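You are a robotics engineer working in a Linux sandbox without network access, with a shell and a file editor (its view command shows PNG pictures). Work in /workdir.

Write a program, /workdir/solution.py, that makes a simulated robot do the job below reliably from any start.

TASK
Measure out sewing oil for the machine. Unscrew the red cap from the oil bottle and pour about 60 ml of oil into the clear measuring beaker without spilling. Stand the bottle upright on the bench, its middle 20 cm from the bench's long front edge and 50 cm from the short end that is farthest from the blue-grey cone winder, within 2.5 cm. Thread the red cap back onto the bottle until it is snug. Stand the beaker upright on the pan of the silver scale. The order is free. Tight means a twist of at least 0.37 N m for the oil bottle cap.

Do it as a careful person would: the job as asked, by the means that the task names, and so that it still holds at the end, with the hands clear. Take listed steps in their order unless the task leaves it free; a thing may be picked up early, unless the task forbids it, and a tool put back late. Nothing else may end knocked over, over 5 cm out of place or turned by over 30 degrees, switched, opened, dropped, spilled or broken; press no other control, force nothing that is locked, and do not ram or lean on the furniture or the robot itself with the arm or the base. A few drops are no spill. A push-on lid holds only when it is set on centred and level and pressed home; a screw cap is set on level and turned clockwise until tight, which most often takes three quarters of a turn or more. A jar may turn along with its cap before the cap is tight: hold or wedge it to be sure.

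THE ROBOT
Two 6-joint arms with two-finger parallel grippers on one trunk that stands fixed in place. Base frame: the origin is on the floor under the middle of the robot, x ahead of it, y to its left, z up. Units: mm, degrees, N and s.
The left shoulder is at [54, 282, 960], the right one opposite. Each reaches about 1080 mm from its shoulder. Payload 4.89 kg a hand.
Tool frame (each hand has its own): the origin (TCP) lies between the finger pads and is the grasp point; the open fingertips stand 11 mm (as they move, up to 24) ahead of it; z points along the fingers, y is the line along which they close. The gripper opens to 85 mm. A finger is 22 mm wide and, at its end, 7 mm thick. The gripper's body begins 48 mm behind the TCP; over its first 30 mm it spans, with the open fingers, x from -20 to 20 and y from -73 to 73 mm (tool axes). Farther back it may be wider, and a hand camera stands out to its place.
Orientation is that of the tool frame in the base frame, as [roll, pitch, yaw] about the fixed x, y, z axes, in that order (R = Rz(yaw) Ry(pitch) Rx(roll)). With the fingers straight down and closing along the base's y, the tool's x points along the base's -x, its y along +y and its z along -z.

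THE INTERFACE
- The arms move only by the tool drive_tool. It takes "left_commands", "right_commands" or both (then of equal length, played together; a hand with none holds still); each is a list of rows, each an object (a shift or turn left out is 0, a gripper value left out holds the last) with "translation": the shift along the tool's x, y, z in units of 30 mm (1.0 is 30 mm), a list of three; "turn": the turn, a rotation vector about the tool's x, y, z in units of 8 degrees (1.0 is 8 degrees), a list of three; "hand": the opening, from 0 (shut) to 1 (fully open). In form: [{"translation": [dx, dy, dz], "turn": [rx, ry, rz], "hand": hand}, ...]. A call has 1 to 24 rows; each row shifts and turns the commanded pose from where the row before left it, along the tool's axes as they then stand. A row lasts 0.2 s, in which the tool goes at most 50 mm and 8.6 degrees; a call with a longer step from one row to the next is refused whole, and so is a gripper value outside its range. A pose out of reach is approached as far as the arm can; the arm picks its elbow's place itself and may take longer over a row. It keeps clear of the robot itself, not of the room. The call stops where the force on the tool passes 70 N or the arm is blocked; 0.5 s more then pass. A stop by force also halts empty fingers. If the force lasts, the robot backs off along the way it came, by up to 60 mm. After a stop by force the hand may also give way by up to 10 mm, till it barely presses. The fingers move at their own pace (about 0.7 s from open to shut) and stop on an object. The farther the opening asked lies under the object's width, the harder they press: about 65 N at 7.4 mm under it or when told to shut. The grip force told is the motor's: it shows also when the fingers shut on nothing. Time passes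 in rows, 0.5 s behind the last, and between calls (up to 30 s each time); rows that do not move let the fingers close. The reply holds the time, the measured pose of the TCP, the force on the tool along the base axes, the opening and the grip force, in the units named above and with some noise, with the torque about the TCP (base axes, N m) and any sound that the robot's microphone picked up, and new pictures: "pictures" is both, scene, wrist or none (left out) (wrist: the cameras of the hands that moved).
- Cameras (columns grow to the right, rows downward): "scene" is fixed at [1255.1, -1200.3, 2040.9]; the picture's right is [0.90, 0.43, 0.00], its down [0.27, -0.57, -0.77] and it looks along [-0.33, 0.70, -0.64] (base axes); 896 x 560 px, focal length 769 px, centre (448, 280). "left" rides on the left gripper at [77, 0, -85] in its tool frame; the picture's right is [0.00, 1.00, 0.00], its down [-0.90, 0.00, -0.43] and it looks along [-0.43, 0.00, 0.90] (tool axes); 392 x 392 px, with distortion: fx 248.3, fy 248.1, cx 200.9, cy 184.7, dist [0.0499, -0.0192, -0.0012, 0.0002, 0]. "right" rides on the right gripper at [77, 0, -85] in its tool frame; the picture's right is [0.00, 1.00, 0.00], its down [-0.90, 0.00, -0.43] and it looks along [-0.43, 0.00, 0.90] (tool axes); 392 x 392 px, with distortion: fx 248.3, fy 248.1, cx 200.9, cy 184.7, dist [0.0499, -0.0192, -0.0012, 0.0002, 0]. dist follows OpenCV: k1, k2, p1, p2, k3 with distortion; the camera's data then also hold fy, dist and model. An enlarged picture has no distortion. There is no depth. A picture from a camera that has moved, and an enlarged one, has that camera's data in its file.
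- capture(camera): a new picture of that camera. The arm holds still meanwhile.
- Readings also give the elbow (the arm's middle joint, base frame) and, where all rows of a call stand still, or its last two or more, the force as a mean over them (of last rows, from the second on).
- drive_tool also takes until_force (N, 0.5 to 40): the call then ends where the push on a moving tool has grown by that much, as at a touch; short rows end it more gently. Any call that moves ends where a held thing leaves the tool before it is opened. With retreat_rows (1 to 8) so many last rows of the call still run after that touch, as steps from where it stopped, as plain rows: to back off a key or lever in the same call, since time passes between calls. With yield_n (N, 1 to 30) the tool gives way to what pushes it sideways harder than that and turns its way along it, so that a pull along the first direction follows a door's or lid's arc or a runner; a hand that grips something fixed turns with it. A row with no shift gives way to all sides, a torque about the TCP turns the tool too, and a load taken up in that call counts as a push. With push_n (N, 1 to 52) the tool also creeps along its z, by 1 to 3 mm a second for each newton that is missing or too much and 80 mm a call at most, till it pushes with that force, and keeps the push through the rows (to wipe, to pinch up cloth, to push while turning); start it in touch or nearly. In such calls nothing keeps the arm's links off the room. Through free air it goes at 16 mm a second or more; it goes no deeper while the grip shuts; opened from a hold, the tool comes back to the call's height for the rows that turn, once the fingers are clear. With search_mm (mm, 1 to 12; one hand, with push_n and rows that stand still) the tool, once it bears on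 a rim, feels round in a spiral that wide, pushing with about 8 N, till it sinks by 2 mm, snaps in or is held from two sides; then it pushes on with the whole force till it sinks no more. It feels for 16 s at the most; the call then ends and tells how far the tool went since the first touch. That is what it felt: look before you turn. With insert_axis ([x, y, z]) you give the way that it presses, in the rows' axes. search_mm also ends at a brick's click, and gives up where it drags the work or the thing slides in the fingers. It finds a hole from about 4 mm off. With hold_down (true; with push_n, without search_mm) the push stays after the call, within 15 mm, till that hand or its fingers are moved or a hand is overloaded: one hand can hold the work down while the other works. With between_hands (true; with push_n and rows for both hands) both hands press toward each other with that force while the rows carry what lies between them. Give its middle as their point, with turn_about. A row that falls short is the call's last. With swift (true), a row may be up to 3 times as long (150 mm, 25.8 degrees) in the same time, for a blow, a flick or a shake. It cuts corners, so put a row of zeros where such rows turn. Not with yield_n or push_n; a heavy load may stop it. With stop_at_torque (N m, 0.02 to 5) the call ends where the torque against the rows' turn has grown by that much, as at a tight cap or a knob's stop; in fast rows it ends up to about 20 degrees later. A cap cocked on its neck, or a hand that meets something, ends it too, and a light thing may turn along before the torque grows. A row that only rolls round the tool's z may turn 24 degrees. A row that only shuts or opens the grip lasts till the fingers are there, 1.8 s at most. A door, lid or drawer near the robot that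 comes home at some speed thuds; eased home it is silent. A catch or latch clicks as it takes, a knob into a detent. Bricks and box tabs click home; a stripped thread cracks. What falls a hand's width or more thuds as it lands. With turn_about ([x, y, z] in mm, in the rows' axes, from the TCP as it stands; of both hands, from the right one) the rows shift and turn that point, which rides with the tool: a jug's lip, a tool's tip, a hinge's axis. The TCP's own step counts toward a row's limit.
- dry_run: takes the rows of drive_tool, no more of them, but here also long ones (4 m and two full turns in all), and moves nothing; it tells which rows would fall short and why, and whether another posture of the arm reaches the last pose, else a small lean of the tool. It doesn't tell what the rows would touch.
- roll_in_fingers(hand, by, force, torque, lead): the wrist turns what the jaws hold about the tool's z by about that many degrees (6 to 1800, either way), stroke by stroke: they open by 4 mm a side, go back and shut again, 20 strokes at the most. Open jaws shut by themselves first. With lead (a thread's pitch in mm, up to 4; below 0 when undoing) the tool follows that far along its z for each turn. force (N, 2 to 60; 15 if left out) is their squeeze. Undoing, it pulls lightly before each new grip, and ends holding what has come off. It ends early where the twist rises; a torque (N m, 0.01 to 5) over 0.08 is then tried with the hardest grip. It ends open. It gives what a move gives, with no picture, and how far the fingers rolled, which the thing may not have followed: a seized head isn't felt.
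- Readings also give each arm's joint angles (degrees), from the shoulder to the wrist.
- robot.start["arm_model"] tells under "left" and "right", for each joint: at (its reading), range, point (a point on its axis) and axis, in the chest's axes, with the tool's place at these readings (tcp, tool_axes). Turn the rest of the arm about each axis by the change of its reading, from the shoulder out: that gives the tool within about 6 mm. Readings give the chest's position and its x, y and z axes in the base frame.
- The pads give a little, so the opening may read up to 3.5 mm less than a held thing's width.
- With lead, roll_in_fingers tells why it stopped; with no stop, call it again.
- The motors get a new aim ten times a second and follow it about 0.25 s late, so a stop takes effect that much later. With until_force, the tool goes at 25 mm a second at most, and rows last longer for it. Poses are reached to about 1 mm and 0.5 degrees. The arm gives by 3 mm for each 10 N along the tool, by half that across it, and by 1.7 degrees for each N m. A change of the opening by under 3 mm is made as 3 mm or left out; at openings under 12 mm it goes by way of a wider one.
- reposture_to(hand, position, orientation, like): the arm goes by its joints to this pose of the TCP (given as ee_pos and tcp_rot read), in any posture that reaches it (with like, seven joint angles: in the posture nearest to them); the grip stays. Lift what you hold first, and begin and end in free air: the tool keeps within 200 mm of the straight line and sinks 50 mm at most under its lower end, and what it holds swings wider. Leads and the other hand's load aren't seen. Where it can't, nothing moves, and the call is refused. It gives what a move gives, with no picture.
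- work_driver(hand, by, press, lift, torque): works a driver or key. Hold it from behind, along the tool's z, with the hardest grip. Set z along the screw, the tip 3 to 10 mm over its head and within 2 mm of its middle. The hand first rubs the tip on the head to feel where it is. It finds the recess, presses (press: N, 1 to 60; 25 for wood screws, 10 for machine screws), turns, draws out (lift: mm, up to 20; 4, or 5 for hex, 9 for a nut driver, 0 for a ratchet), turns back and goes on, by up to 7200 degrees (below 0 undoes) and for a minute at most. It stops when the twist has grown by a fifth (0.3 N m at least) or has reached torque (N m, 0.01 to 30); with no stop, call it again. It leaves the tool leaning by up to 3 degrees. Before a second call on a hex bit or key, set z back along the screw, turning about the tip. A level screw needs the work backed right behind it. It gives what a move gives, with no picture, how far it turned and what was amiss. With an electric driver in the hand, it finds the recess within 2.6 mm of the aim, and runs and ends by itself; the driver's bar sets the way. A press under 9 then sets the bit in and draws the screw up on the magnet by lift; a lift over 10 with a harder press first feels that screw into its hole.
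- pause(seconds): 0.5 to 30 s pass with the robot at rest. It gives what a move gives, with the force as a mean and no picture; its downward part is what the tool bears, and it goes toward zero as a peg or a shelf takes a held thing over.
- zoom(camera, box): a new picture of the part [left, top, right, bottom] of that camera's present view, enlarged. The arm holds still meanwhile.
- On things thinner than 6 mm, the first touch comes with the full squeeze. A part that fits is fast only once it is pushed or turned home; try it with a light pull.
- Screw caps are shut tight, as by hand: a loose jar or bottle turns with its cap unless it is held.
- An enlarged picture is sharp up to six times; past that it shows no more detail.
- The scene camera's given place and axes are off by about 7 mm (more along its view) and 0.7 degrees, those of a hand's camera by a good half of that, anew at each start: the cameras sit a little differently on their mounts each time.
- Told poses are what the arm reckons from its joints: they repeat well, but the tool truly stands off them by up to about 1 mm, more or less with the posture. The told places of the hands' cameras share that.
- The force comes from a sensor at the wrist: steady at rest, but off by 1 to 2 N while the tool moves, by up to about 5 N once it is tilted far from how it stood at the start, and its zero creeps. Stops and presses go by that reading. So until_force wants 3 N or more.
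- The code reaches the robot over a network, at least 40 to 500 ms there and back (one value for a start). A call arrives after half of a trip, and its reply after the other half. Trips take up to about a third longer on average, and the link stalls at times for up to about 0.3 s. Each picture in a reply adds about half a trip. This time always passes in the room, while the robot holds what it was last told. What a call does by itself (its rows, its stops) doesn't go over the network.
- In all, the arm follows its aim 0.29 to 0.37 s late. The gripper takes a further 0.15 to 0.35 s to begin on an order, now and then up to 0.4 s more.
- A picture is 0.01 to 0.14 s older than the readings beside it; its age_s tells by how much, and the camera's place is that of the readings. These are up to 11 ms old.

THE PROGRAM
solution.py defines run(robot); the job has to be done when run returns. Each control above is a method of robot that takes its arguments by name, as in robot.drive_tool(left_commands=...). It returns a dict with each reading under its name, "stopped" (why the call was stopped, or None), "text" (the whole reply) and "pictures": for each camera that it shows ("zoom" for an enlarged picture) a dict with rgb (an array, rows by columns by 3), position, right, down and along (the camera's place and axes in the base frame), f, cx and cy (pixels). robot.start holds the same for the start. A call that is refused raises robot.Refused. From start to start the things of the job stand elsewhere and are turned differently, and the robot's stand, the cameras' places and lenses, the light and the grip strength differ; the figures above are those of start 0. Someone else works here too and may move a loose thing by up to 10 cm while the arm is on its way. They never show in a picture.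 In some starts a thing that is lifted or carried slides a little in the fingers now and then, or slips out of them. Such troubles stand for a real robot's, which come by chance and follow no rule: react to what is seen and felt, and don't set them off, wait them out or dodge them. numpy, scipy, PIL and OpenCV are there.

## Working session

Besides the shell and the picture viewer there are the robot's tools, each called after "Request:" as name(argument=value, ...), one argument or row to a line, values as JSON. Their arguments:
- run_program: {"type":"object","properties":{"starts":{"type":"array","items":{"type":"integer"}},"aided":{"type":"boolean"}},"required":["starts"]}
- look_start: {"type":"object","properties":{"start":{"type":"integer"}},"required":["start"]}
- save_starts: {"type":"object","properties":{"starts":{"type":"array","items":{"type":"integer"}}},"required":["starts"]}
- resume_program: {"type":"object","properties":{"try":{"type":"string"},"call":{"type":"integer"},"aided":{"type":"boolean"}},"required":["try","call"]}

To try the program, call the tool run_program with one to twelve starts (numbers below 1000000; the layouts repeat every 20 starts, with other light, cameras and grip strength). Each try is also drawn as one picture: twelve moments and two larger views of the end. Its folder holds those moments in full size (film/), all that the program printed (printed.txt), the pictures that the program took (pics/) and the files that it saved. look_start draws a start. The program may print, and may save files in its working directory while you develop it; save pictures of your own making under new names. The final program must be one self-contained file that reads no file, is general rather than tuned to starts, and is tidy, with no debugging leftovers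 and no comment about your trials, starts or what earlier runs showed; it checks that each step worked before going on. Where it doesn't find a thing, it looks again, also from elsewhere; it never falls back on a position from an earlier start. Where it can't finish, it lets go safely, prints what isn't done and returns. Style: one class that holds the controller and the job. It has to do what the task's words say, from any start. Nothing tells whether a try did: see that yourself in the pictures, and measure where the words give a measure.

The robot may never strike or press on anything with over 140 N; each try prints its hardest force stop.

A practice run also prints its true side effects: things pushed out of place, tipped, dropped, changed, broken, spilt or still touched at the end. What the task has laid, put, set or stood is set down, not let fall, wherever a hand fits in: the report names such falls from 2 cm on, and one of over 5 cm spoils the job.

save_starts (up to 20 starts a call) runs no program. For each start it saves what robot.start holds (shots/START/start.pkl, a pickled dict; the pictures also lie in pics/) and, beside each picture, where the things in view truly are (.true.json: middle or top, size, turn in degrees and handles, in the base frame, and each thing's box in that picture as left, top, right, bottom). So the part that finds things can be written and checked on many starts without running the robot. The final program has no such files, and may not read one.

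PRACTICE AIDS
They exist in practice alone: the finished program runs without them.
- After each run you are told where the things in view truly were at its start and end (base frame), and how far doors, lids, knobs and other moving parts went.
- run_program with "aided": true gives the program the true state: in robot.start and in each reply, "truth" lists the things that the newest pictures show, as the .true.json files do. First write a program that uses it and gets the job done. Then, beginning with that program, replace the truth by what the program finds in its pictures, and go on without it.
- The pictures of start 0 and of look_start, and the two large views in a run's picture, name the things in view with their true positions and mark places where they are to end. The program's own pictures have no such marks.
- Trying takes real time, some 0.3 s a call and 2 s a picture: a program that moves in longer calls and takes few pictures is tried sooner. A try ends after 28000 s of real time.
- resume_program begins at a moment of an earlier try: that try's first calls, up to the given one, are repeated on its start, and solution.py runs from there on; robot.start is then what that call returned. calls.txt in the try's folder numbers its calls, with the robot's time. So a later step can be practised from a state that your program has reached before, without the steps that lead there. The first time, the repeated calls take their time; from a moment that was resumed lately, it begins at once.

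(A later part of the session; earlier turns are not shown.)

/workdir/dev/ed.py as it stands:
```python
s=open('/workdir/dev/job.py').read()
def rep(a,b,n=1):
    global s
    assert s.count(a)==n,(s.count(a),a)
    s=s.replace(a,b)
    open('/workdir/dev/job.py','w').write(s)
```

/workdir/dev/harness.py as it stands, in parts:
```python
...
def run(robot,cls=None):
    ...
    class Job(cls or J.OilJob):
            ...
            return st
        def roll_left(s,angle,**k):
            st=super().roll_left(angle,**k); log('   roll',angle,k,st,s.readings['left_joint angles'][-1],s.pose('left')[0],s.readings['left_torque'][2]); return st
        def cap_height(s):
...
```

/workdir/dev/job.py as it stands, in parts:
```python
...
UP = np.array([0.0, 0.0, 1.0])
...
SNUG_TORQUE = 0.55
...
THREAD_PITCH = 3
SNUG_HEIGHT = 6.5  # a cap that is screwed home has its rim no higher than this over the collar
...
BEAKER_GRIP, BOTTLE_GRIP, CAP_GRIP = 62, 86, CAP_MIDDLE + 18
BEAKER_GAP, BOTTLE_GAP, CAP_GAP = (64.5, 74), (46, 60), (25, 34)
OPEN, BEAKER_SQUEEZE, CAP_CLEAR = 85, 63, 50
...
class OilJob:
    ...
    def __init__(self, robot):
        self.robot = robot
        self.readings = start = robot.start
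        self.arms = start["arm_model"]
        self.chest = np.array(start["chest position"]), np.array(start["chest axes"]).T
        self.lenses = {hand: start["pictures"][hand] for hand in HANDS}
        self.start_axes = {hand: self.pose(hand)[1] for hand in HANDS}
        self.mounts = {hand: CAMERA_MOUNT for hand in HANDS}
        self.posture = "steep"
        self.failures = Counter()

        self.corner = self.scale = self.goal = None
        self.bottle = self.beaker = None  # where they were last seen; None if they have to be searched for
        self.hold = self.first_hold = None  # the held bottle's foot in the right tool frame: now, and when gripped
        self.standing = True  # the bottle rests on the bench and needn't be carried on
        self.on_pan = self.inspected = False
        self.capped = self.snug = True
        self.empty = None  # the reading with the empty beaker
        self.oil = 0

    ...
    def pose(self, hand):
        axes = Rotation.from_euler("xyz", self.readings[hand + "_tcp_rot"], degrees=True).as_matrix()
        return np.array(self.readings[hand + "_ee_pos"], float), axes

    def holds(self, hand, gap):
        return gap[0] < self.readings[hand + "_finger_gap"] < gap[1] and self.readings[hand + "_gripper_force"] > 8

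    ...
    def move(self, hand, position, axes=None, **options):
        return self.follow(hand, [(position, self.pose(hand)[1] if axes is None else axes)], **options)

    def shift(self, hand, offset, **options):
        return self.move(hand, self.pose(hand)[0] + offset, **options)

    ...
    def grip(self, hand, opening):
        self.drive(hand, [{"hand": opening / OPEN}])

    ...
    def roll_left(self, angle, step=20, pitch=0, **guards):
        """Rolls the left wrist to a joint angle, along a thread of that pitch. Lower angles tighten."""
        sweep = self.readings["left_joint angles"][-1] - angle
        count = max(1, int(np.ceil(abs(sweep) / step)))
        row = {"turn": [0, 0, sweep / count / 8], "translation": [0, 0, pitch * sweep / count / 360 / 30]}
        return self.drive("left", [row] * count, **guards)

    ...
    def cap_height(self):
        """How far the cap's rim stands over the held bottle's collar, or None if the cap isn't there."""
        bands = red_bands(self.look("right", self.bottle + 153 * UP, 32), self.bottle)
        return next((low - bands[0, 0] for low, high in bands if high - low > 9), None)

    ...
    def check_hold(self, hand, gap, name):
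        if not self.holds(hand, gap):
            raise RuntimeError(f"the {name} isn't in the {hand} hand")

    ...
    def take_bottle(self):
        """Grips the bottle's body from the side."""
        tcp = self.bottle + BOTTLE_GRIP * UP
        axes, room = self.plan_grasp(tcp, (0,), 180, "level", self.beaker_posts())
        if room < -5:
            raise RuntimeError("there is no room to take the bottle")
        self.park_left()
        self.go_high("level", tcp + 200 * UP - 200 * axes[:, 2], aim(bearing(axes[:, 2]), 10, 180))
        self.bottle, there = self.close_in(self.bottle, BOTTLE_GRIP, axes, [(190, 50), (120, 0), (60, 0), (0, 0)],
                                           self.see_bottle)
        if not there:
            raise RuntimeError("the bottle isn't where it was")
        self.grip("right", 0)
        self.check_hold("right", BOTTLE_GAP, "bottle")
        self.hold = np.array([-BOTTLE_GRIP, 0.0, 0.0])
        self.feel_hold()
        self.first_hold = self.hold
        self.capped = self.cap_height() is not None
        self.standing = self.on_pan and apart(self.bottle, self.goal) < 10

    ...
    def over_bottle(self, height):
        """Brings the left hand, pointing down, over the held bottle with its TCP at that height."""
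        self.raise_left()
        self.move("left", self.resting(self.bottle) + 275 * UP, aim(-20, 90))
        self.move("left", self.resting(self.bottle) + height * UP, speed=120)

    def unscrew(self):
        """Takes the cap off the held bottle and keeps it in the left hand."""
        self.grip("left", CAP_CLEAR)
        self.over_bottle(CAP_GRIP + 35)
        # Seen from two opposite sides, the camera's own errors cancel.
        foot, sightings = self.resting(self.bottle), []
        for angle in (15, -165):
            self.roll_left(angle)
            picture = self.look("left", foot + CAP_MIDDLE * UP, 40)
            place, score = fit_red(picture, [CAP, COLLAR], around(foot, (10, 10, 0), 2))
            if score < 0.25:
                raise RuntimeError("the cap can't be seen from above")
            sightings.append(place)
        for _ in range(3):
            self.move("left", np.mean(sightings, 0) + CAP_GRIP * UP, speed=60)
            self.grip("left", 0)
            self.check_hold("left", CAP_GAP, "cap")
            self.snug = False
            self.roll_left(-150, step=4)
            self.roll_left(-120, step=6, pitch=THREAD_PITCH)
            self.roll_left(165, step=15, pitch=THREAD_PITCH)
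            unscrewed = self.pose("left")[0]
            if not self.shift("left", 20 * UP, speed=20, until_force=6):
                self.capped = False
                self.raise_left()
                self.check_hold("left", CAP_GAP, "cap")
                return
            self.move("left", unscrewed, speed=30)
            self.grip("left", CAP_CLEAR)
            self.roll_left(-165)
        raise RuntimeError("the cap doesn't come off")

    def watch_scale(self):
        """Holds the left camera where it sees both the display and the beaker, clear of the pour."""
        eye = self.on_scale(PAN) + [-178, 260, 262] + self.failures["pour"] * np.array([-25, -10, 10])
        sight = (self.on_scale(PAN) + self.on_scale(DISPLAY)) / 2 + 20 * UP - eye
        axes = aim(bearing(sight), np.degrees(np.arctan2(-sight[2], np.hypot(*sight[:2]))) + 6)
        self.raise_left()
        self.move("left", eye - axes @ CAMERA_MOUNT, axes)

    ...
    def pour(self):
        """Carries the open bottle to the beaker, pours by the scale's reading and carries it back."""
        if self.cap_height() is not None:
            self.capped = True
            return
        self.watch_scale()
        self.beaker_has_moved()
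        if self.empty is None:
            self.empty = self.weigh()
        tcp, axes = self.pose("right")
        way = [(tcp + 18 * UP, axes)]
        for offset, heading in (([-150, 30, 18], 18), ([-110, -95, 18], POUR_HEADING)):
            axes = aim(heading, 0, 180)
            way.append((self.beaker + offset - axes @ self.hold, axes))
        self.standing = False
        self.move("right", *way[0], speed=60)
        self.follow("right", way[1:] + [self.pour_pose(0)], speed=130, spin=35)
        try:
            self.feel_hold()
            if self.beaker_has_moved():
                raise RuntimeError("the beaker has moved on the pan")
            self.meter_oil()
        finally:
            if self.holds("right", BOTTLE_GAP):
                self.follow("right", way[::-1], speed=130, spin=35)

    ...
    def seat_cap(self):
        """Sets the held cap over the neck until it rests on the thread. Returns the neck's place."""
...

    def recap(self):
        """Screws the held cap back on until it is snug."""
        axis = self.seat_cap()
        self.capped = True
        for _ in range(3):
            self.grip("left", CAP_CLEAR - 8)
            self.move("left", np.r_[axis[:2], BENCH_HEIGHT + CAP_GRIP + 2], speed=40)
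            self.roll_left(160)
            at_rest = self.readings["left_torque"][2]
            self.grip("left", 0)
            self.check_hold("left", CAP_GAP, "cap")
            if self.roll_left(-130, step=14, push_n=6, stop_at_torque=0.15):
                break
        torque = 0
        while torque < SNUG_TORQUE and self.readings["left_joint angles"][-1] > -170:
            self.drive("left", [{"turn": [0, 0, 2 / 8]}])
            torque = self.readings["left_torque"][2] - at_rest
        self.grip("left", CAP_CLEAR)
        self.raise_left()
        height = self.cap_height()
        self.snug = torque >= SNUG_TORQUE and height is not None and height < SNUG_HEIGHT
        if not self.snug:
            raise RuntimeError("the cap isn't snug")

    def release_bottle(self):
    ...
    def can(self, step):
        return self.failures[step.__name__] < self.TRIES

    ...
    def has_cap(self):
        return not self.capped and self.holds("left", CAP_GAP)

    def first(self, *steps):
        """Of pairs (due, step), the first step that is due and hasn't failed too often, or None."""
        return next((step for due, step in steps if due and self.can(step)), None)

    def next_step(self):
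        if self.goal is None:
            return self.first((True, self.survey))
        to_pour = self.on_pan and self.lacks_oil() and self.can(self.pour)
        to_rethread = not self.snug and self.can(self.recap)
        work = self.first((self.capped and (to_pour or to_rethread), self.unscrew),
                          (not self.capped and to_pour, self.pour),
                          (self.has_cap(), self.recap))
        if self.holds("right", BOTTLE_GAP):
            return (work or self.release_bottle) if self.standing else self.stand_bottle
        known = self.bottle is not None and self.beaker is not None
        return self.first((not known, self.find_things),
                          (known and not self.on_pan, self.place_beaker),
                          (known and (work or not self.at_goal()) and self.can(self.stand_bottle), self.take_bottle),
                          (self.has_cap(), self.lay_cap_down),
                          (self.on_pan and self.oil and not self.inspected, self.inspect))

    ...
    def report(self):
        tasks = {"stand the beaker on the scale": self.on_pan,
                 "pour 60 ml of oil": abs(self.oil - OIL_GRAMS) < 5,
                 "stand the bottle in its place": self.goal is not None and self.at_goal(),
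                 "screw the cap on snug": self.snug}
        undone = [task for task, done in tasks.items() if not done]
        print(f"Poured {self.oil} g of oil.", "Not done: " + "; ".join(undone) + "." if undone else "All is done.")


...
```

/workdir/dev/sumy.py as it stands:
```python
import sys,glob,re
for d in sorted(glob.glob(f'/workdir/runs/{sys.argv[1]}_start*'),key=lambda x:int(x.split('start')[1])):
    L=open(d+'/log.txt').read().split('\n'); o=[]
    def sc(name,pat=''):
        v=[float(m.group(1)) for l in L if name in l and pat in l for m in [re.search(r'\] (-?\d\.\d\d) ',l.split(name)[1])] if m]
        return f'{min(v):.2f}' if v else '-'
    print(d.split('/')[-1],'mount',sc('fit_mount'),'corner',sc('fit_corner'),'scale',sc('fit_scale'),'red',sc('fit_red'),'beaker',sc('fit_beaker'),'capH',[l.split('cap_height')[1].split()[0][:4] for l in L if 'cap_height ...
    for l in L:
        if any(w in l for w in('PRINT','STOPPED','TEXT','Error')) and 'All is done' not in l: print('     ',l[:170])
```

```bash
cd /workdir/dev; cat > e1.py <<'EOF'
from ed import rep
rep('''        self.capped = self.snug = True
''','''        self.cap = "snug"  # on the bottle it is "snug", "loose" or "crossed"; else it is "off"
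''')
rep('''        self.capped = self.cap_height() is not None
        self.standing = self.on_pan''','''        self.standing = self.on_pan''')
rep('''    def unscrew(self):
        """Takes the cap off the held bottle and keeps it in the left hand."""
        self.grip("left", CAP_CLEAR)
        self.over_bottle(CAP_GRIP + 35)
        # Seen from two opposite sides, the camera's own errors cancel.
''','''    def sight_cap(self):
        """Brings the open left hand over the capped bottle. Returns the bottle's place as seen from there."""
        self.grip("left", CAP_CLEAR)
        self.over_bottle(CAP_GRIP + 35)
        # Seen from two opposite sides, the camera's own errors cancel.
''')
rep('''            sightings.append(place)
        for _ in range(3):
            self.move("left", np.mean(sightings, 0) + CAP_GRIP * UP, speed=60)
            self.grip("left", 0)
            self.check_hold("left", CAP_GAP, "cap")
            self.snug = False
            self.roll_left(-150, step=4)
            self.roll_left(-120, step=6, pitch=THREAD_PITCH)
            self.roll_left(165, step=15, pitch=THREAD_PITCH)
            unscrewed = self.pose("left")[0]
            if not self.shift("left", 20 * UP, speed=20, until_force=6):
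                self.capped = False
''','''            sightings.append(place)
        return np.mean(sightings, 0)

    def unscrew(self):
        """Takes the cap off the held bottle and keeps it in the left hand."""
        foot = self.sight_cap()
        for _ in range(3):
            self.move("left", foot + CAP_GRIP * UP, speed=60)
            self.grip("left", 0)
            self.check_hold("left", CAP_GAP, "cap")
            self.cap = "loose"
            self.roll_left(-150, step=4)
            for angle, step in ((-120, 6), (165, 15)):
                if self.roll_left(angle, step, THREAD_PITCH, stop_at_torque=0.4):
                    raise RuntimeError("the cap binds on its thread")
            unscrewed = self.pose("left")[0]
            if not self.shift("left", 20 * UP, speed=20, until_force=6):
                self.cap = "off"
''')
rep('''        if self.cap_height() is not None:
            self.capped = True
            return
        self.watch_scale()
''','''        self.watch_scale()
''')
rep('''    def recap(self):
        """Screws the held cap back on until it is snug."""
        axis = self.seat_cap()
        self.capped = True
        for _ in range(3):
''','''    def screw_home(self, axis):
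        """Turns the cap that lies on the neck clockwise until it is snug."""
        self.cap = "loose"
        for _ in range(3):
''')
rep('''        self.snug = torque >= SNUG_TORQUE and height is not None and height < SNUG_HEIGHT
        if not self.snug:
            raise RuntimeError("the cap isn't snug")
''','''        if height is None:
            self.cap = "off"
        elif torque >= SNUG_TORQUE:
            self.cap = "snug" if height < SNUG_HEIGHT else "crossed"
        if self.cap != "snug":
            raise RuntimeError(f"the cap is {self.cap}, not snug")

    def recap(self):
        self.screw_home(self.seat_cap())

    def tighten(self):
        self.screw_home(self.sight_cap())

    def find_cap(self):
        """Looks whether the cap, having left the hand, lies on the held bottle's neck."""
        if self.cap_height() is None:
            raise RuntimeError("the cap isn't on the bottle")
        self.cap = "loose"
''')
rep('''        return not self.capped and self.holds("left", CAP_GAP)''','''        return self.cap == "off" and self.holds("left", CAP_GAP)''')
rep('''        to_rethread = not self.snug and self.can(self.recap)
        work = self.first((self.capped and (to_pour or to_rethread), self.unscrew),
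                          (not self.capped and to_pour, self.pour),
''','''        work = self.first((self.cap == "off" and not self.has_cap(), self.find_cap),
                          (self.cap == "loose", self.tighten),
                          (self.cap == "crossed" or self.cap == "snug" and to_pour, self.unscrew),
                          (self.cap == "off" and to_pour, self.pour),
''')
rep('''"screw the cap on snug": self.snug}''','''"screw the cap on snug": self.cap == "snug"}''')
EOF
python e1.py; grep -n "capped\|\.snug" job.py
sed -i 's/def roll_left(s,angle,\*\*k):/def roll_left(s,angle,*a,**k):/; s/st=super().roll_left(angle,\*\*k)/st=super().roll_left(angle,*a,**k)/' harness.py
cat > ../solution.py <<'EOF'
import sys; sys.path.insert(0,'/workdir/dev')
import harness
def run(robot):
    harness.run(robot)
EOF
python -c "import job"; ls inject.txt
```

```text
262:    capped, uncapped = (fit_red(picture, shapes, trials, free) for shapes in ([CAP, COLLAR], [COLLAR]))
263:    return uncapped if uncapped[1] > 1.4 * capped[1] else capped
858:        """Brings the open left hand over the capped bottle. Returns the bottle's place as seen from there."""ls: cannot access 'inject.txt': No such file or directory
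```

Request:
run_program(
  starts=[20,21,22,23,24,25,26,27,28,29,30,31],
  aided=true,
)

```text
start 20: the program ran to its end; ended at 289 s after 180 calls; force stops 0; side effects: none; picture: runs/019_start20/film.png
truly, at the start (base frame, mm): sewing oil bottle middle [828.0, 97.0, 879.0], turned 103.0 degrees; measuring beaker middle [648.0, 131.0, 843.0], turned 72.0 degrees; work bench top top [770.0, 450.0, 800.0], turned -90.0 degrees; bench scale pan top [978.0, -190.0, 818.0], turned -90.0 degrees; oil bottle cap middle [828.0, 97.0, 953.0], turned 103.0 degrees
truly, at the end (base frame, mm): sewing oil bottle middle [739.0, 204.0, 879.0], turned 117.0 degrees; measuring beaker middle [978.0, -188.0, 861.0], turned 43.0 degrees; work bench top top [770.0, 450.0, 800.0], turned -90.0 degrees; bench scale pan top [978.0, -190.0, 818.0], turned -90.0 degrees; oil bottle cap middle [739.0, 204.0, 954.0], turned 164.0 degrees; gauge plunger middle [960.0, 500.0, 983.0], slid to 49.8 (shut 0.0, open 50.0)
truly, parts that move: bench scale tare button slides from 0 (shut) to 2 (open) mm: -0 at the start, -0 to -0 on the way, -0 at the end; thickness gauge needle turns from -5 (shut) to 305 (open) degrees: 298.8 at the start, 298.8 to 298.8 on the way, 298.8 at the end; gauge plunger slides from 0 (shut) to 50 (open) mm: 49.8 at the start, 49.8 to 49.8 on the way, 49.8 at the end; print button slides from 0 (shut) to 5 (open) mm: -0 at the start, -0 to -0 on the way, -0 at the end; printer lid turns from 0 (shut) to 105 (open) degrees: -0 at the start, -0 to -0 on the way, -0 at the end
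Poured 58 g of oil. All is done.

start 21: the program ran to its end; ended at 213 s after 189 calls; force stops 0; side effects: none; picture: runs/019_start21/film.png
truly, at the start (base frame, mm): sewing oil bottle middle [775.0, 145.0, 879.0], turned 91.0 degrees; measuring beaker middle [869.0, 170.0, 843.0], turned -123.0 degrees; work bench top top [770.0, 500.0, 800.0], turned -90.0 degrees; bench scale pan top [978.0, -140.0, 818.0], turned -90.0 degrees; oil bottle cap middle [775.0, 145.0, 953.0], turned 91.0 degrees
truly, at the end (base frame, mm): sewing oil bottle middle [739.0, 245.0, 879.0], turned 107.0 degrees; measuring beaker middle [978.0, -142.0, 861.0], turned -152.0 degrees; work bench top top [770.0, 500.0, 800.0], turned -90.0 degrees; bench scale pan top [978.0, -140.0, 818.0], turned -90.0 degrees; oil bottle cap middle [739.0, 245.0, 954.0], turned 165.0 degrees; gauge plunger middle [960.0, 550.0, 983.0], slid to 49.8 (shut 0.0, open 50.0)
truly, parts that move: bench scale tare button slides from 0 (shut) to 2 (open) mm: -0 at the start, -0 to -0 on the way, -0 at the end; gauge plunger slides from 0 (shut) to 50 (open) mm: 49.8 at the start, 49.8 to 49.8 on the way, 49.8 at the end; print button slides from 0 (shut) to 5 (open) mm: -0 at the start, -0 to -0 on the way, -0 at the end; thickness gauge needle turns from -5 (shut) to 305 (open) degrees: 298.8 at the start, 298.8 to 298.8 on the way, 298.8 at the end; printer lid turns from 0 (shut) to 105 (open) degrees: -0 at the start, -0 to -0 on the way, -0 at the end
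Poured 51 g of oil. All is done.

start 22: the program ran to its end; ended at 253 s after 190 calls; force stops 0; side effects: none; picture: runs/019_start22/film.png
truly, at the start (base frame, mm): sewing oil bottle middle [655.0, 162.0, 879.0], turned -51.0 degrees; measuring beaker middle [637.0, -45.0, 843.0], turned 102.0 degrees; work bench top top [670.0, 500.0, 800.0], turned -90.0 degrees; bench scale pan top [878.0, -140.0, 818.0], turned -90.0 degrees; oil bottle cap middle [655.0, 162.0, 953.0], turned -51.0 degrees; bench scale tare button middle [774.0, -195.0, 819.0], slid to -0.0 (shut 0.0, open 2.0); thickness gauge needle middle [826.0, 547.0, 935.0], turned to 298.8 degrees (shut -5.0, open 305.0); gauge plunger middle [860.0, 550.0, 983.0], slid to 49.8 (shut 0.0, open 50.0); bench scale middle [860.0, -140.0, 809.0], turned -90.0 degrees
truly, at the end (base frame, mm): sewing oil bottle middle [642.0, 256.0, 879.0], turned -56.0 degrees; measuring beaker middle [872.0, -142.0, 861.0], turned 88.0 degrees; work bench top top [670.0, 500.0, 800.0], turned -90.0 degrees; bench scale pan top [878.0, -140.0, 818.0], turned -90.0 degrees; oil bottle cap middle [642.0, 256.0, 954.0], turned 13.0 degrees; gauge plunger middle [860.0, 550.0, 983.0], slid to 49.8 (shut 0.0, open 50.0)
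truly, parts that move: bench scale tare button slides from 0 (shut) to 2 (open) mm: -0 at the start, -0 to -0 on the way, -0 at the end; thickness gauge needle turns from -5 (shut) to 305 (open) degrees: 298.8 at the start, 298.8 to 298.8 on the way, 298.8 at the end; gauge plunger slides from 0 (shut) to 50 (open) mm: 49.8 at the start, 49.8 to 49.8 on the way, 49.8 at the end; print button slides from 0 (shut) to 5 (open) mm: -0 at the start, -0 to -0 on the way, -0 at the end
Poured 53 g of oil. All is done.

start 23: the program ran to its end; ended at 202 s after 176 calls; force stops 0; side effects: none; picture: runs/019_start23/film.png
truly, at the start (base frame, mm): sewing oil bottle middle [803.0, 59.0, 879.0], turned 8.0 degrees; measuring beaker middle [706.0, -13.0, 843.0], turned 132.0 degrees; work bench top top [720.0, 450.0, 800.0], turned -90.0 degrees; bench scale pan top [928.0, -190.0, 818.0], turned -90.0 degrees; oil bottle cap middle [803.0, 59.0, 953.0], turned 8.0 degrees
truly, at the end (base frame, mm): sewing oil bottle middle [692.0, 200.0, 879.0], turned 26.0 degrees; measuring beaker middle [928.0, -189.0, 861.0], turned 117.0 degrees; work bench top top [720.0, 450.0, 800.0], turned -90.0 degrees; bench scale pan top [928.0, -190.0, 818.0], turned -90.0 degrees; oil bottle cap middle [692.0, 200.0, 954.0], turned 75.0 degrees; gauge plunger middle [910.0, 500.0, 983.0], slid to 49.8 (shut 0.0, open 50.0)
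truly, parts that move: bench scale tare button slides from 0 (shut) to 2 (open) mm: -0 at the start, -0 to -0 on the way, -0 at the end; gauge plunger slides from 0 (shut) to 50 (open) mm: 49.8 at the start, 49.8 to 49.8 on the way, 49.8 at the end; thickness gauge needle turns from -5 (shut) to 305 (open) degrees: 298.8 at the start, 298.8 to 298.8 on the way, 298.8 at the end; printer lid turns from 0 (shut) to 105 (open) degrees: -0 at the start, -0 to -0 on the way, -0 at the end; print button slides from 0 (shut) to 5 (open) mm: -0 at the start, -0 to -0 on the way, -0 at the end
Poured 53 g of oil. All is done.

start 24: the program ran to its end; ended at 284 s after 181 calls; force stops 0; side effects: none; picture: runs/019_start24/film.png
truly, at the start (base frame, mm): sewing oil bottle middle [778.0, 126.0, 879.0], turned 28.0 degrees; measuring beaker middle [551.0, -236.0, 843.0], turned 137.0 degrees; work bench top top [720.0, 450.0, 800.0], turned -90.0 degrees; bench scale pan top [928.0, -190.0, 818.0], turned -90.0 degrees; oil bottle cap middle [778.0, 126.0, 953.0], turned 28.0 degrees; gauge plunger middle [910.0, 500.0, 983.0], slid to 49.8 (shut 0.0, open 50.0)
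truly, at the end (base frame, mm): sewing oil bottle middle [695.0, 206.0, 879.0], turned 30.0 degrees; measuring beaker middle [927.0, -192.0, 861.0], turned 131.0 degrees; work bench top top [720.0, 450.0, 800.0], turned -90.0 degrees; bench scale pan top [928.0, -190.0, 818.0], turned -90.0 degrees; oil bottle cap middle [695.0, 206.0, 954.0], turned 88.0 degrees; gauge plunger middle [910.0, 500.0, 983.0], slid to 49.8 (shut 0.0, open 50.0)
truly, parts that move: gauge plunger slides from 0 (shut) to 50 (open) mm: 49.8 at the start, 49.8 to 49.8 on the way, 49.8 at the end; bench scale tare button slides from 0 (shut) to 2 (open) mm: -0 at the start, -0 to -0 on the way, -0 at the end; print button slides from 0 (shut) to 5 (open) mm: -0 at the start, -0 to -0 on the way, -0 at the end; thickness gauge needle turns from -5 (shut) to 305 (open) degrees: 298.8 at the start, 298.8 to 298.8 on the way, 298.8 at the end; printer lid turns from 0 (shut) to 105 (open) degrees: -0 at the start, -0 to -0 on the way, -0 at the end
Poured 53 g of oil. All is done.

start 25: the program ran to its end; ended at 223 s after 166 calls; force stops 0; side effects: none; picture: runs/019_start25/film.png
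truly, at the start (base frame, mm): sewing oil bottle middle [892.0, 126.0, 879.0], turned 179.0 degrees; measuring beaker middle [926.0, -23.0, 843.0], turned -137.0 degrees; work bench top top [770.0, 450.0, 800.0], turned -90.0 degrees; bench scale pan top [978.0, -190.0, 818.0], turned -90.0 degrees
truly, at the end (base frame, mm): sewing oil bottle middle [739.0, 198.0, 879.0], turned -173.0 degrees; measuring beaker middle [979.0, -191.0, 861.0], turned -146.0 degrees; work bench top top [770.0, 450.0, 800.0], turned -90.0 degrees; bench scale pan top [978.0, -190.0, 818.0], turned -90.0 degrees; oil bottle cap middle [739.0, 198.0, 954.0], turned -119.0 degrees; gauge plunger middle [960.0, 500.0, 983.0], slid to 49.8 (shut 0.0, open 50.0)
truly, parts that move: bench scale tare button slides from 0 (shut) to 2 (open) mm: -0 at the start, -0 to -0 on the way, -0 at the end; gauge plunger slides from 0 (shut) to 50 (open) mm: 49.8 at the start, 49.8 to 49.8 on the way, 49.8 at the end; print button slides from 0 (shut) to 5 (open) mm: -0 at the start, -0 to -0 on the way, -0 at the end; printer lid turns from 0 (shut) to 105 (open) degrees: -0 at the start, -0 to -0 on the way, -0 at the end; thickness gauge needle turns from -5 (shut) to 305 (open) degrees: 298.8 at the start, 298.8 to 298.8 on the way, 298.8 at the end
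Poured 55 g of oil. All is done.

start 26: the program ran to its end; ended at 221 s after 168 calls; force stops 0; side effects: none; picture: runs/019_start26/film.png
truly, at the start (base frame, mm): sewing oil bottle middle [867.0, 59.0, 879.0], turned -96.0 degrees; measuring beaker middle [653.0, -172.0, 843.0], turned 154.0 degrees; work bench top top [770.0, 450.0, 800.0], turned -90.0 degrees; bench scale pan top [978.0, -190.0, 818.0], turned -90.0 degrees
truly, at the end (base frame, mm): sewing oil bottle middle [742.0, 200.0, 879.0], turned -85.0 degrees; measuring beaker middle [975.0, -189.0, 861.0], turned 144.0 degrees; work bench top top [770.0, 450.0, 800.0], turned -90.0 degrees; bench scale pan top [978.0, -190.0, 818.0], turned -90.0 degrees; oil bottle cap middle [742.0, 200.0, 954.0], turned -34.0 degrees; gauge plunger middle [960.0, 500.0, 983.0], slid to 49.8 (shut 0.0, open 50.0)
truly, parts that move: bench scale tare button slides from 0 (shut) to 2 (open) mm: -0 at the start, -0 to -0 on the way, -0 at the end; gauge plunger slides from 0 (shut) to 50 (open) mm: 49.8 at the start, 49.8 to 49.8 on the way, 49.8 at the end; print button slides from 0 (shut) to 5 (open) mm: -0 at the start, -0 to -0 on the way, -0 at the end; thickness gauge needle turns from -5 (shut) to 305 (open) degrees: 298.8 at the start, 298.8 to 298.8 on the way, 298.8 at the end; printer lid turns from 0 (shut) to 105 (open) degrees: -0 at the start, -0 to -0 on the way, -0 at the end
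Poured 54 g of oil. All is done.

start 27: the program ran to its end; ended at 256 s after 162 calls; force stops 0; side effects: none; picture: runs/019_start27/film.png
truly, at the start (base frame, mm): sewing oil bottle middle [791.0, 164.0, 879.0], turned -57.0 degrees; measuring beaker middle [516.0, 130.0, 843.0], turned -179.0 degrees; work bench top top [670.0, 500.0, 800.0], turned -90.0 degrees; bench scale pan top [878.0, -140.0, 818.0], turned -90.0 degrees; thickness gauge needle middle [826.0, 547.0, 935.0], turned to 298.8 degrees (shut -5.0, open 305.0); gauge plunger middle [860.0, 550.0, 983.0], slid to 49.8 (shut 0.0, open 50.0); oil bottle cap middle [791.0, 164.0, 953.0], turned -57.0 degrees
truly, at the end (base frame, mm): sewing oil bottle middle [640.0, 249.0, 879.0], turned -47.0 degrees; measuring beaker middle [873.0, -138.0, 861.0], turned 150.0 degrees; work bench top top [670.0, 500.0, 800.0], turned -90.0 degrees; bench scale pan top [878.0, -140.0, 818.0], turned -90.0 degrees; oil bottle cap middle [640.0, 249.0, 954.0], turned 6.0 degrees; gauge plunger middle [860.0, 550.0, 983.0], slid to 49.8 (shut 0.0, open 50.0)
truly, parts that move: thickness gauge needle turns from -5 (shut) to 305 (open) degrees: 298.8 at the start, 298.8 to 298.8 on the way, 298.8 at the end; gauge plunger slides from 0 (shut) to 50 (open) mm: 49.8 at the start, 49.8 to 49.8 on the way, 49.8 at the end; bench scale tare button slides from 0 (shut) to 2 (open) mm: -0 at the start, -0 to -0 on the way, -0 at the end; print button slides from 0 (shut) to 5 (open) mm: -0 at the start, -0 to -0 on the way, -0 at the end; printer lid turns from 0 (shut) to 105 (open) degrees: -0 at the start, -0 to -0 on the way, -0 at the end
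Poured 52 g of oil. All is done.

start 28: the program ran to its end; ended at 193 s after 170 calls; force stops 0; side effects: none; picture: runs/019_start28/film.png
truly, at the start (base frame, mm): sewing oil bottle middle [816.0, 56.0, 879.0], turned 90.0 degrees; measuring beaker middle [663.0, 65.0, 843.0], turned 22.0 degrees; work bench top top [770.0, 450.0, 800.0], turned -90.0 degrees; bench scale pan top [978.0, -190.0, 818.0], turned -90.0 degrees
truly, at the end (base frame, mm): sewing oil bottle middle [739.0, 198.0, 879.0], turned 96.0 degrees; measuring beaker middle [980.0, -192.0, 861.0], turned -3.0 degrees; work bench top top [770.0, 450.0, 800.0], turned -90.0 degrees; bench scale pan top [978.0, -190.0, 818.0], turned -90.0 degrees; oil bottle cap middle [739.0, 198.0, 954.0], turned 160.0 degrees; gauge plunger middle [960.0, 500.0, 983.0], slid to 49.8 (shut 0.0, open 50.0)
truly, parts that move: bench scale tare button slides from 0 (shut) to 2 (open) mm: -0 at the start, -0 to -0 on the way, -0 at the end; gauge plunger slides from 0 (shut) to 50 (open) mm: 49.8 at the start, 49.8 to 49.8 on the way, 49.8 at the end; thickness gauge needle turns from -5 (shut) to 305 (open) degrees: 298.8 at the start, 298.8 to 298.8 on the way, 298.8 at the end; print button slides from 0 (shut) to 5 (open) mm: -0 at the start, -0 to -0 on the way, -0 at the end; printer lid turns from 0 (shut) to 105 (open) degrees: -0 at the start, -0 to -0 on the way, -0 at the end
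Poured 52 g of oil. All is done.

start 29: the program ran to its end; ended at 226 s after 195 calls; force stops 0; side effects: none; picture: runs/019_start29/film.png
truly, at the start (base frame, mm): sewing oil bottle middle [853.0, 109.0, 879.0], turned 26.0 degrees; measuring beaker middle [639.0, -49.0, 843.0], turned -5.0 degrees; work bench top top [770.0, 450.0, 800.0], turned -90.0 degrees; bench scale pan top [978.0, -190.0, 818.0], turned -90.0 degrees; oil bottle cap middle [853.0, 109.0, 953.0], turned 26.0 degrees
truly, at the end (base frame, mm): sewing oil bottle middle [741.0, 202.0, 879.0], turned 28.0 degrees; measuring beaker middle [977.0, -186.0, 861.0], turned -41.0 degrees; work bench top top [770.0, 450.0, 800.0], turned -90.0 degrees; bench scale pan top [978.0, -190.0, 818.0], turned -90.0 degrees; oil bottle cap middle [741.0, 202.0, 954.0], turned 89.0 degrees; gauge plunger middle [960.0, 500.0, 983.0], slid to 49.8 (shut 0.0, open 50.0)
truly, parts that move: bench scale tare button slides from 0 (shut) to 2 (open) mm: -0 at the start, -0 to -0 on the way, -0 at the end; gauge plunger slides from 0 (shut) to 50 (open) mm: 49.8 at the start, 49.8 to 49.8 on the way, 49.8 at the end; print button slides from 0 (shut) to 5 (open) mm: -0 at the start, -0 to -0 on the way, -0 at the end; thickness gauge needle turns from -5 (shut) to 305 (open) degrees: 298.8 at the start, 298.8 to 298.8 on the way, 298.8 at the end; printer lid turns from 0 (shut) to 105 (open) degrees: -0 at the start, -0 to -0 on the way, -0 at the end
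place_beaker: the right arm was stopped: stopped in row 9 (right hand): the held thing left the tool; the commanded pose is now the measured one
Poured 53 g of oil. All is done.

start 30: the program ran to its end; ended at 222 s after 169 calls; force stops 0; side effects: none; picture: runs/019_start30/film.png
truly, at the start (base frame, mm): sewing oil bottle middle [766.0, 66.0, 879.0], turned -5.0 degrees; measuring beaker middle [669.0, -264.0, 843.0], turned 147.0 degrees; work bench top top [720.0, 450.0, 800.0], turned -90.0 degrees; bench scale pan top [928.0, -190.0, 818.0], turned -90.0 degrees; oil bottle cap middle [766.0, 66.0, 953.0], turned -5.0 degrees; bench scale tare button middle [824.0, -245.0, 819.0], slid to -0.0 (shut 0.0, open 2.0)
truly, at the end (base frame, mm): sewing oil bottle middle [689.0, 199.0, 879.0], turned 4.0 degrees; measuring beaker middle [929.0, -187.0, 861.0], turned 146.0 degrees; work bench top top [720.0, 450.0, 800.0], turned -90.0 degrees; bench scale pan top [928.0, -190.0, 818.0], turned -90.0 degrees; oil bottle cap middle [689.0, 199.0, 954.0], turned 60.0 degrees; gauge plunger middle [910.0, 500.0, 983.0], slid to 49.8 (shut 0.0, open 50.0)
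truly, parts that move: bench scale tare button slides from 0 (shut) to 2 (open) mm: -0 at the start, -0 to -0 on the way, -0 at the end; gauge plunger slides from 0 (shut) to 50 (open) mm: 49.8 at the start, 49.8 to 49.8 on the way, 49.8 at the end; print button slides from 0 (shut) to 5 (open) mm: -0 at the start, -0 to -0 on the way, -0 at the end; thickness gauge needle turns from -5 (shut) to 305 (open) degrees: 298.8 at the start, 298.8 to 298.8 on the way, 298.8 at the end; printer lid turns from 0 (shut) to 105 (open) degrees: -0 at the start, -0 to -0 on the way, -0 at the end
Poured 53 g of oil. All is done.

start 31: the program ran to its end; ended at 200 s after 166 calls; force stops 0; side effects: none; picture: runs/019_start31/film.png
truly, at the start (base frame, mm): sewing oil bottle middle [713.0, 102.0, 879.0], turned 160.0 degrees; measuring beaker middle [827.0, 53.0, 843.0], turned 99.0 degrees; work bench top top [720.0, 450.0, 800.0], turned -90.0 degrees; bench scale pan top [928.0, -190.0, 818.0], turned -90.0 degrees; oil bottle cap middle [713.0, 102.0, 953.0], turned 160.0 degrees
truly, at the end (base frame, mm): sewing oil bottle middle [689.0, 200.0, 879.0], turned 166.0 degrees; measuring beaker middle [926.0, -192.0, 861.0], turned 20.0 degrees; work bench top top [720.0, 450.0, 800.0], turned -90.0 degrees; bench scale pan top [928.0, -190.0, 818.0], turned -90.0 degrees; oil bottle cap middle [689.0, 200.0, 954.0], turned -141.0 degrees; gauge plunger middle [910.0, 500.0, 983.0], slid to 49.8 (shut 0.0, open 50.0)
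truly, parts that move: bench scale tare button slides from 0 (shut) to 2 (open) mm: -0 at the start, -0 to -0 on the way, -0 at the end; gauge plunger slides from 0 (shut) to 50 (open) mm: 49.8 at the start, 49.8 to 49.8 on the way, 49.8 at the end; thickness gauge needle turns from -5 (shut) to 305 (open) degrees: 298.8 at the start, 298.8 to 298.8 on the way, 298.8 at the end; print button slides from 0 (shut) to 5 (open) mm: -0 at the start, -0 to -0 on the way, -0 at the end; printer lid turns from 0 (shut) to 105 (open) degrees: -0 at the start, -0 to -0 on the way, -0 at the end
Poured 53 g of oil. All is done.
```

```bash
cd /workdir; python dev/sumy.py 019; grep -A32 "STEP place_beaker" runs/019_start29/log.txt | cut -c1-170 | head -50; grep read_display runs/019_start20/log.txt | cut -c1-80; grep read_display runs/019_start21/log.txt | cut -c1-80
```

```text
019_start20 mount 0.74 corner 0.89 scale 0.79 red 0.23 beaker 0.65 capH ['5.39'] steps sr fn pa tk sa us pu sa tk rc rl is ce 
019_start21 mount 0.63 corner 0.97 scale 0.86 red 0.31 beaker 0.58 capH ['5.30'] steps sr fn pa sa rl pa tk us pu sa rc rl is ce 
019_start22 mount 0.66 corner 0.97 scale 0.82 red 0.22 beaker 0.54 capH ['5.20'] steps sr fn pa tk sa us pu sa tk rc rl is ce 
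019_start23 mount 0.71 corner 0.97 scale 0.83 red 0.33 beaker 0.60 capH ['5.20'] steps sr fn pa tk sa us pu sa rc rl is ce 
019_start24 mount 0.68 corner 0.96 scale 0.65 red 0.19 beaker 0.48 capH ['5.20'] steps sr fn pa tk sa us pu sa tk rc rl is ce 
019_start25 mount 0.72 corner 0.97 scale 0.87 red 0.29 beaker 0.59 capH ['5.30'] steps sr fn pa tk sa us pu sa rc rl is ce 
019_start26 mount 0.65 corner 0.96 scale 0.89 red 0.33 beaker 0.54 capH ['5.19'] steps sr fn pa tk sa us pu sa rc rl is ce 
019_start27 mount 0.75 corner 0.96 scale 0.84 red 0.28 beaker 0.53 capH ['5.20'] steps sr fn pa tk sa us pu sa rc rl is ce 
      [140 216.4] STOPPED drive_tool stopped in row 3 (left hand): it sank and bears again, or is held from two sides; the commanded pose is now the measured one
019_start28 mount 0.68 corner 0.97 scale 0.88 red 0.35 beaker 0.60 capH ['5.30'] steps sr fn pa tk sa us pu sa rc rl is ce 
019_start29 mount 0.75 corner 0.97 scale 0.82 red 0.32 beaker 0.54 capH ['5.30'] steps sr fn pa ce fn pa tk sa us pu sa rc rl is ce 
      [ 37  38.2] STOPPED drive_tool stopped in row 9 (right hand): the held thing left the tool; the commanded pose is now the measured one
      [ 37  38.2] PRINT place_beaker: the right arm was stopped: stopped in row 9 (right hand): the held thing left the tool; the commanded pose is now the measured one
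      [173 195.0] STOPPED drive_tool stopped in row 3 (left hand): it sank and bears again, or is held from two sides; the commanded pose is now the measured one
019_start30 mount 0.80 corner 0.95 scale 0.85 red 0.27 beaker 0.58 capH ['5.20'] steps sr fn pa tk sa us pu sa rc rl is ce 
019_start31 mount 0.77 corner 0.97 scale 0.80 red 0.33 beaker 0.63 capH ['5.29'] steps sr fn pa tk sa us pu sa rc rl is ce 
[ 24  19.5] STEP place_beaker
[ 28  28.1]     fit_beaker p13 [640.2 -49.1 800. ] 0.71 err[beaker] [ 1.2 -0.1 -0.5] (0.0s)
[ 30  29.5]     fit_beaker p14 [638.9 -48.9 800. ] 0.76 err[beaker] [-0.1  0.1 -0.5] (0.0s)
[ 32  30.9]     fit_beaker p15 [639.1 -49.4 800. ] 0.68 err[beaker] [ 0.1 -0.4 -0.5] (0.0s)
[ 34  32.6]     fit_beaker p16 [638.7 -49.1 800. ] 0.63 err[beaker] [-0.3 -0.1 -0.5] (0.0s)
[ 35  34.6]    grip right 63 69.3 37.0
[ 37  38.2] STOPPED drive_tool stopped in row 9 (right hand): the held thing left the tool; the commanded pose is now the measured one
[ 37  38.2] PRINT place_beaker: the right arm was stopped: stopped in row 9 (right hand): the held thing left the tool; the commanded pose is now the measured one
[ 37  38.2] STEP clear_hands
[ 38  39.5]    grip right 85 85.3 0.1
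[ 40  42.8] STEP find_things
[ 44  47.1]     fit_beaker p18 [ 773.2 -120.2  800. ] 0.84 err[beaker] [ 1.2  1.8 -0.5] (0.0s)
[ 44  47.1] STEP place_beaker
[ 48  53.1]     fit_beaker p19 [ 771.6 -121.3  800. ] 0.60 err[beaker] [-0.4  0.7 -0.5] (0.0s)
[ 50  54.5]     fit_beaker p20 [ 772.1 -121.4  800. ] 0.64 err[beaker] [ 0.1  0.6 -0.5] (0.0s)
[ 52  56.0]     fit_beaker p21 [ 772.2 -121.5  800. ] 0.61 err[beaker] [ 0.2  0.5 -0.5] (0.0s)
[ 54  57.6]     fit_beaker p22 [ 772.7 -122.   800. ] 0.54 err[beaker] [ 0.7 -0.  -0.5] (0.0s)
[ 55  59.2]    grip right 63 67.9 30.9
[ 58  64.5]    guarded right True [ 977.2 -187.   879.9] [-0.4, -0.4, 1.8]
[ 59  65.8]    grip right 85 85.3 0.1
[ 61  67.7]     fit_beaker p23 [ 975.9 -185.7  818. ] 0.72 err[beaker] [-1.1  0.3 -0.5] (0.0s)
[ 61  67.7] STEP take_bottle
[ 65  75.1]     fit_red p24 cap+collar [848.3 104.9 802.1] 0.42 err[bottle] [-4.7 -4.1  2.1] (0.1s)
[ 65  75.1]     fit_red p24 collar [854.6 108.3 805.7] 0.37 err[bottle] [ 1.6 -0.7  5.7] (0.0s)
[ 67  76.7]     fit_red p25 cap+collar [850.9 107.2 800.1] 0.52 err[bottle] [-2.1 -1.8  0.1] (0.0s)
[ 67  76.7]     fit_red p25 collar [858.5 112.2 798.9] 0.42 err[bottle] [ 5.5  3.2 -1.1] (0.0s)
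[ 69  78.1]     fit_red p26 cap+collar [851.2 107.4 800.6] 0.56 err[bottle] [-1.8 -1.6  0.6] (0.1s)
[ 69  78.1]     fit_red p26 collar [850.9 107.2 800.8] 0.39 err[bottle] [-2.1 -1.8  0.8] (0.0s)
[ 71  79.8]     fit_red p27 cap+collar [851.9 108.2 800.7] 0.65 err[bottle] [-1.1 -0.8  0.7] (0.1s)
[ 71  79.8]     fit_red p27 collar [851.1 107.8 801.3] 0.51 err[bottle] [-1.9 -1.2  1.3] (0.0s)
[ 72  82.4]    grip right 0 52.5 57.0
[ 73  82.4]     fit_red p28 cap+collar [853.4 108.5 800.6] 0.68 err[bottle] [-0.6  0.5  0.6] (0.1s)
[ 73  82.4]     fit_red p28 collar [851.2 107.2 806.6] 0.60 err[bottle] [-2.8 -0.8  6.6] (0.1s)
[ 73  82.4]    hold [-85.9  -0.3   3. ]
[ 73  82.4] STEP stand_bottle
[ 74  82.4]     fit_red p29 cap+collar [853.4 108.6 800.7] 0.68 err[bottle] [-0.6  0.6  0.7] (0.1s)
[ 74  82.4]     fit_red p29 collar [851.2 107.2 806.6] 0.60 err[bottle] [-2.8 -0.8  6.6] (0.1s)
[ 74  82.4]    hold [-85.8  -0.3   3.1]
[ 77  86.0]     fit_red p30 cap+collar [742.5 204.7 814.3] 0.65 err[bottle] [-0.5  0.7  1.3] (0.1s)
[ 77  86.0]     fit_red p30 collar [740.5 202.8 820.2] 0.57 err[bottle] [-2.5 -1.2  7.2] (0.1s)
[ 77  86.0]    hold [-85.7  -0.5   3.3]
[ 79  88.9]    guarded right True [738.3 199.3 886.4] [0.9, -0.5, 3.2]
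[ 80  88.9]     fit_red p31 cap+collar [740.5 201.9 800.8] 0.65 err[bottle] [-0.5 -0.1  0.8] (0.1s)
[ 80  88.9]     fit_red p31 collar [738.1 199.8 806.8] 0.57 err[bottle] [-2.9 -2.2  6.8] (0.1s)
[ 80  88.9]    hold [-85.6  -0.5   3.4]
[ 78 130.1]     read_display p29 25 tilt 0.0 (0.0s)
[ 87 149.6]     read_display p32 25 tilt 69.8 (0.0s)
[ 89 151.5]     read_display p33 25 tilt 71.9 (0.0s)
[ 91 153.5]     read_display p34 25 tilt 74.2 (0.0s)
[ 93 155.4]     read_display p35 25 tilt 75.9 (0.0s)
[ 95 157.3]     read_display p36 25 tilt 77.8 (0.0s)
[ 97 159.3]     read_display p37 25 tilt 80.1 (0.0s)
[ 99 161.2]     read_display p38 26 tilt 82.2 (0.0s)
[101 163.1]     read_display p39 31 tilt 82.7 (0.0s)
[103 165.0]     read_display p40 38 tilt 84.0 (0.0s)
[105 166.9]     read_display p41 46 tilt 85.1 (0.0s)
[107 168.7]     read_display p42 54 tilt 86.1 (0.0s)
[109 170.7]     read_display p43 63 tilt 87.1 (0.0s)
[111 172.6]     read_display p44 71 tilt 87.1 (0.0s)
[113 174.5]     read_display p45 75 tilt 87.0 (0.0s)
[115 176.4]     read_display p46 77 tilt 86.6 (0.0s)
[117 178.3]     read_display p47 76 tilt 86.9 (0.0s)
[119 180.2]     read_display p48 78 tilt 87.7 (0.0s)
[121 182.2]     read_display p49 81 tilt 87.9 (0.0s)
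[124 186.3]     read_display p50 83 tilt 69.9 (0.0s)
[179 284.6]     read_display p64 83 tilt 0.0 (0.0s)
[ 93 116.8]     read_display p35 25 tilt 0.1 (0.0s)
[102 131.7]     read_display p38 25 tilt 69.7 (0.0s)
[104 132.6]     read_display p39 25 tilt 71.9 (0.0s)
[106 133.6]     read_display p40 25 tilt 74.1 (0.0s)
[108 134.6]     read_display p41 25 tilt 76.0 (0.0s)
[110 135.5]     read_display p42 25 tilt 78.0 (0.0s)
[112 136.5]     read_display p43 25 tilt 79.9 (0.0s)
[114 137.4]     read_display p44 25 tilt 82.2 (0.0s)
[116 138.4]     read_display p45 25 tilt 83.9 (0.0s)
[118 139.3]     read_display p46 31 tilt 85.9 (0.0s)
[120 140.3]     read_display p47 39 tilt 86.3 (0.0s)
[122 141.3]     read_display p48 43 tilt 85.7 (0.0s)
[124 142.2]     read_display p49 47 tilt 87.3 (0.0s)
[126 143.2]     read_display p50 53 tilt 87.7 (0.0s)
[128 144.1]     read_display p51 58 tilt 88.2 (0.0s)
[130 145.1]     read_display p52 63 tilt 88.0 (0.0s)
[132 146.1]     read_display p53 66 tilt 88.0 (0.0s)
[134 147.0]     read_display p54 68 tilt 88.0 (0.0s)
[136 148.0]     read_display p55 70 tilt 87.8 (0.0s)
[138 148.9]     read_display p56 71 tilt 88.3 (0.0s)
[140 149.9]     read_display p57 73 tilt 88.3 (0.0s)
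[142 150.8]     read_display p58 74 tilt 88.7 (0.0s)
[144 151.8]     read_display p59 76 tilt 88.6 (0.0s)
[146 152.8]     read_display p60 78 tilt 88.0 (0.0s)
[149 155.7]     read_display p61 76 tilt 70.2 (0.0s)
[188 210.1]     read_display p69 76 tilt 0.4 (0.0s)
```

```bash
cd /workdir; cat dev/base.py | sed -n 1,200p | grep -n "def " ; tail -12 runs/019_start23/calls.txt | cut -c1-200; ls runs/019_start23; cat dev/show.py
```

```text
4:def unit(v):
6:def turn(axis,deg):
8:def aim(heading,pitch,roll=0.0):
14:def project(pic,P):
22:    def __init__(s,robot,start=None):
27:    def note(s,r):
31:    def pose(s,h):
33:    def fk(s,h,q):
41:    def ik(s,h,p,R,q):
52:    def rows(s,h,way,speed=200,spin=35,about=None):
63:    def drive(s,h,rows,**k):
70:    def move(s,h,p,R=None,speed=200,spin=35,hand=None,**k):
75:    def grip(s,h,mm):
77:    def show(s,tag,h):
82:    def cam(s,c):
87:    def zoom(s,c,P,half):
92:    def capture(s,c):
94:    def repose(s,h,p,R,like=None):
97:    def view(s,eye,target,spin=0):
102:def resumed(robot,start):
105:def head(p): return np.degrees(np.arctan2(p[1]+420,p[0]-60))
108:def tr(b,*names):
112:def vol_at(tilt):
165 185.0 s drive_tool
166 186.4 s drive_tool
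167 188.0 s drive_tool
168 190.0 s drive_tool
169 190.1 s zoom
170 191.5 s drive_tool
171 193.5 s drive_tool
172 193.5 s capture
173 195.8 s drive_tool
174 198.4 s drive_tool
175 198.5 s zoom
176 201.7 s drive_tool
PICS.pkl
calls.txt
film
film.png
log.txt
pics
printed.txt
solution.py
import sys,pickle,numpy as np,cv2
from data import tile,lab
def load(run): return pickle.load(open(f'/workdir/runs/{run}/PICS.pkl','rb'))
if __name__=='__main__':
    ims=[]
    for a in sys.argv[1:]:
        if a.startswith('@'): D=load(a[1:]); r=a[1:]
        else: ims.append(lab(cv2.resize(D[int(a)]['rgb'],(392,392)),r[-8:]+' '+a))
    tile(ims,4,392)
```

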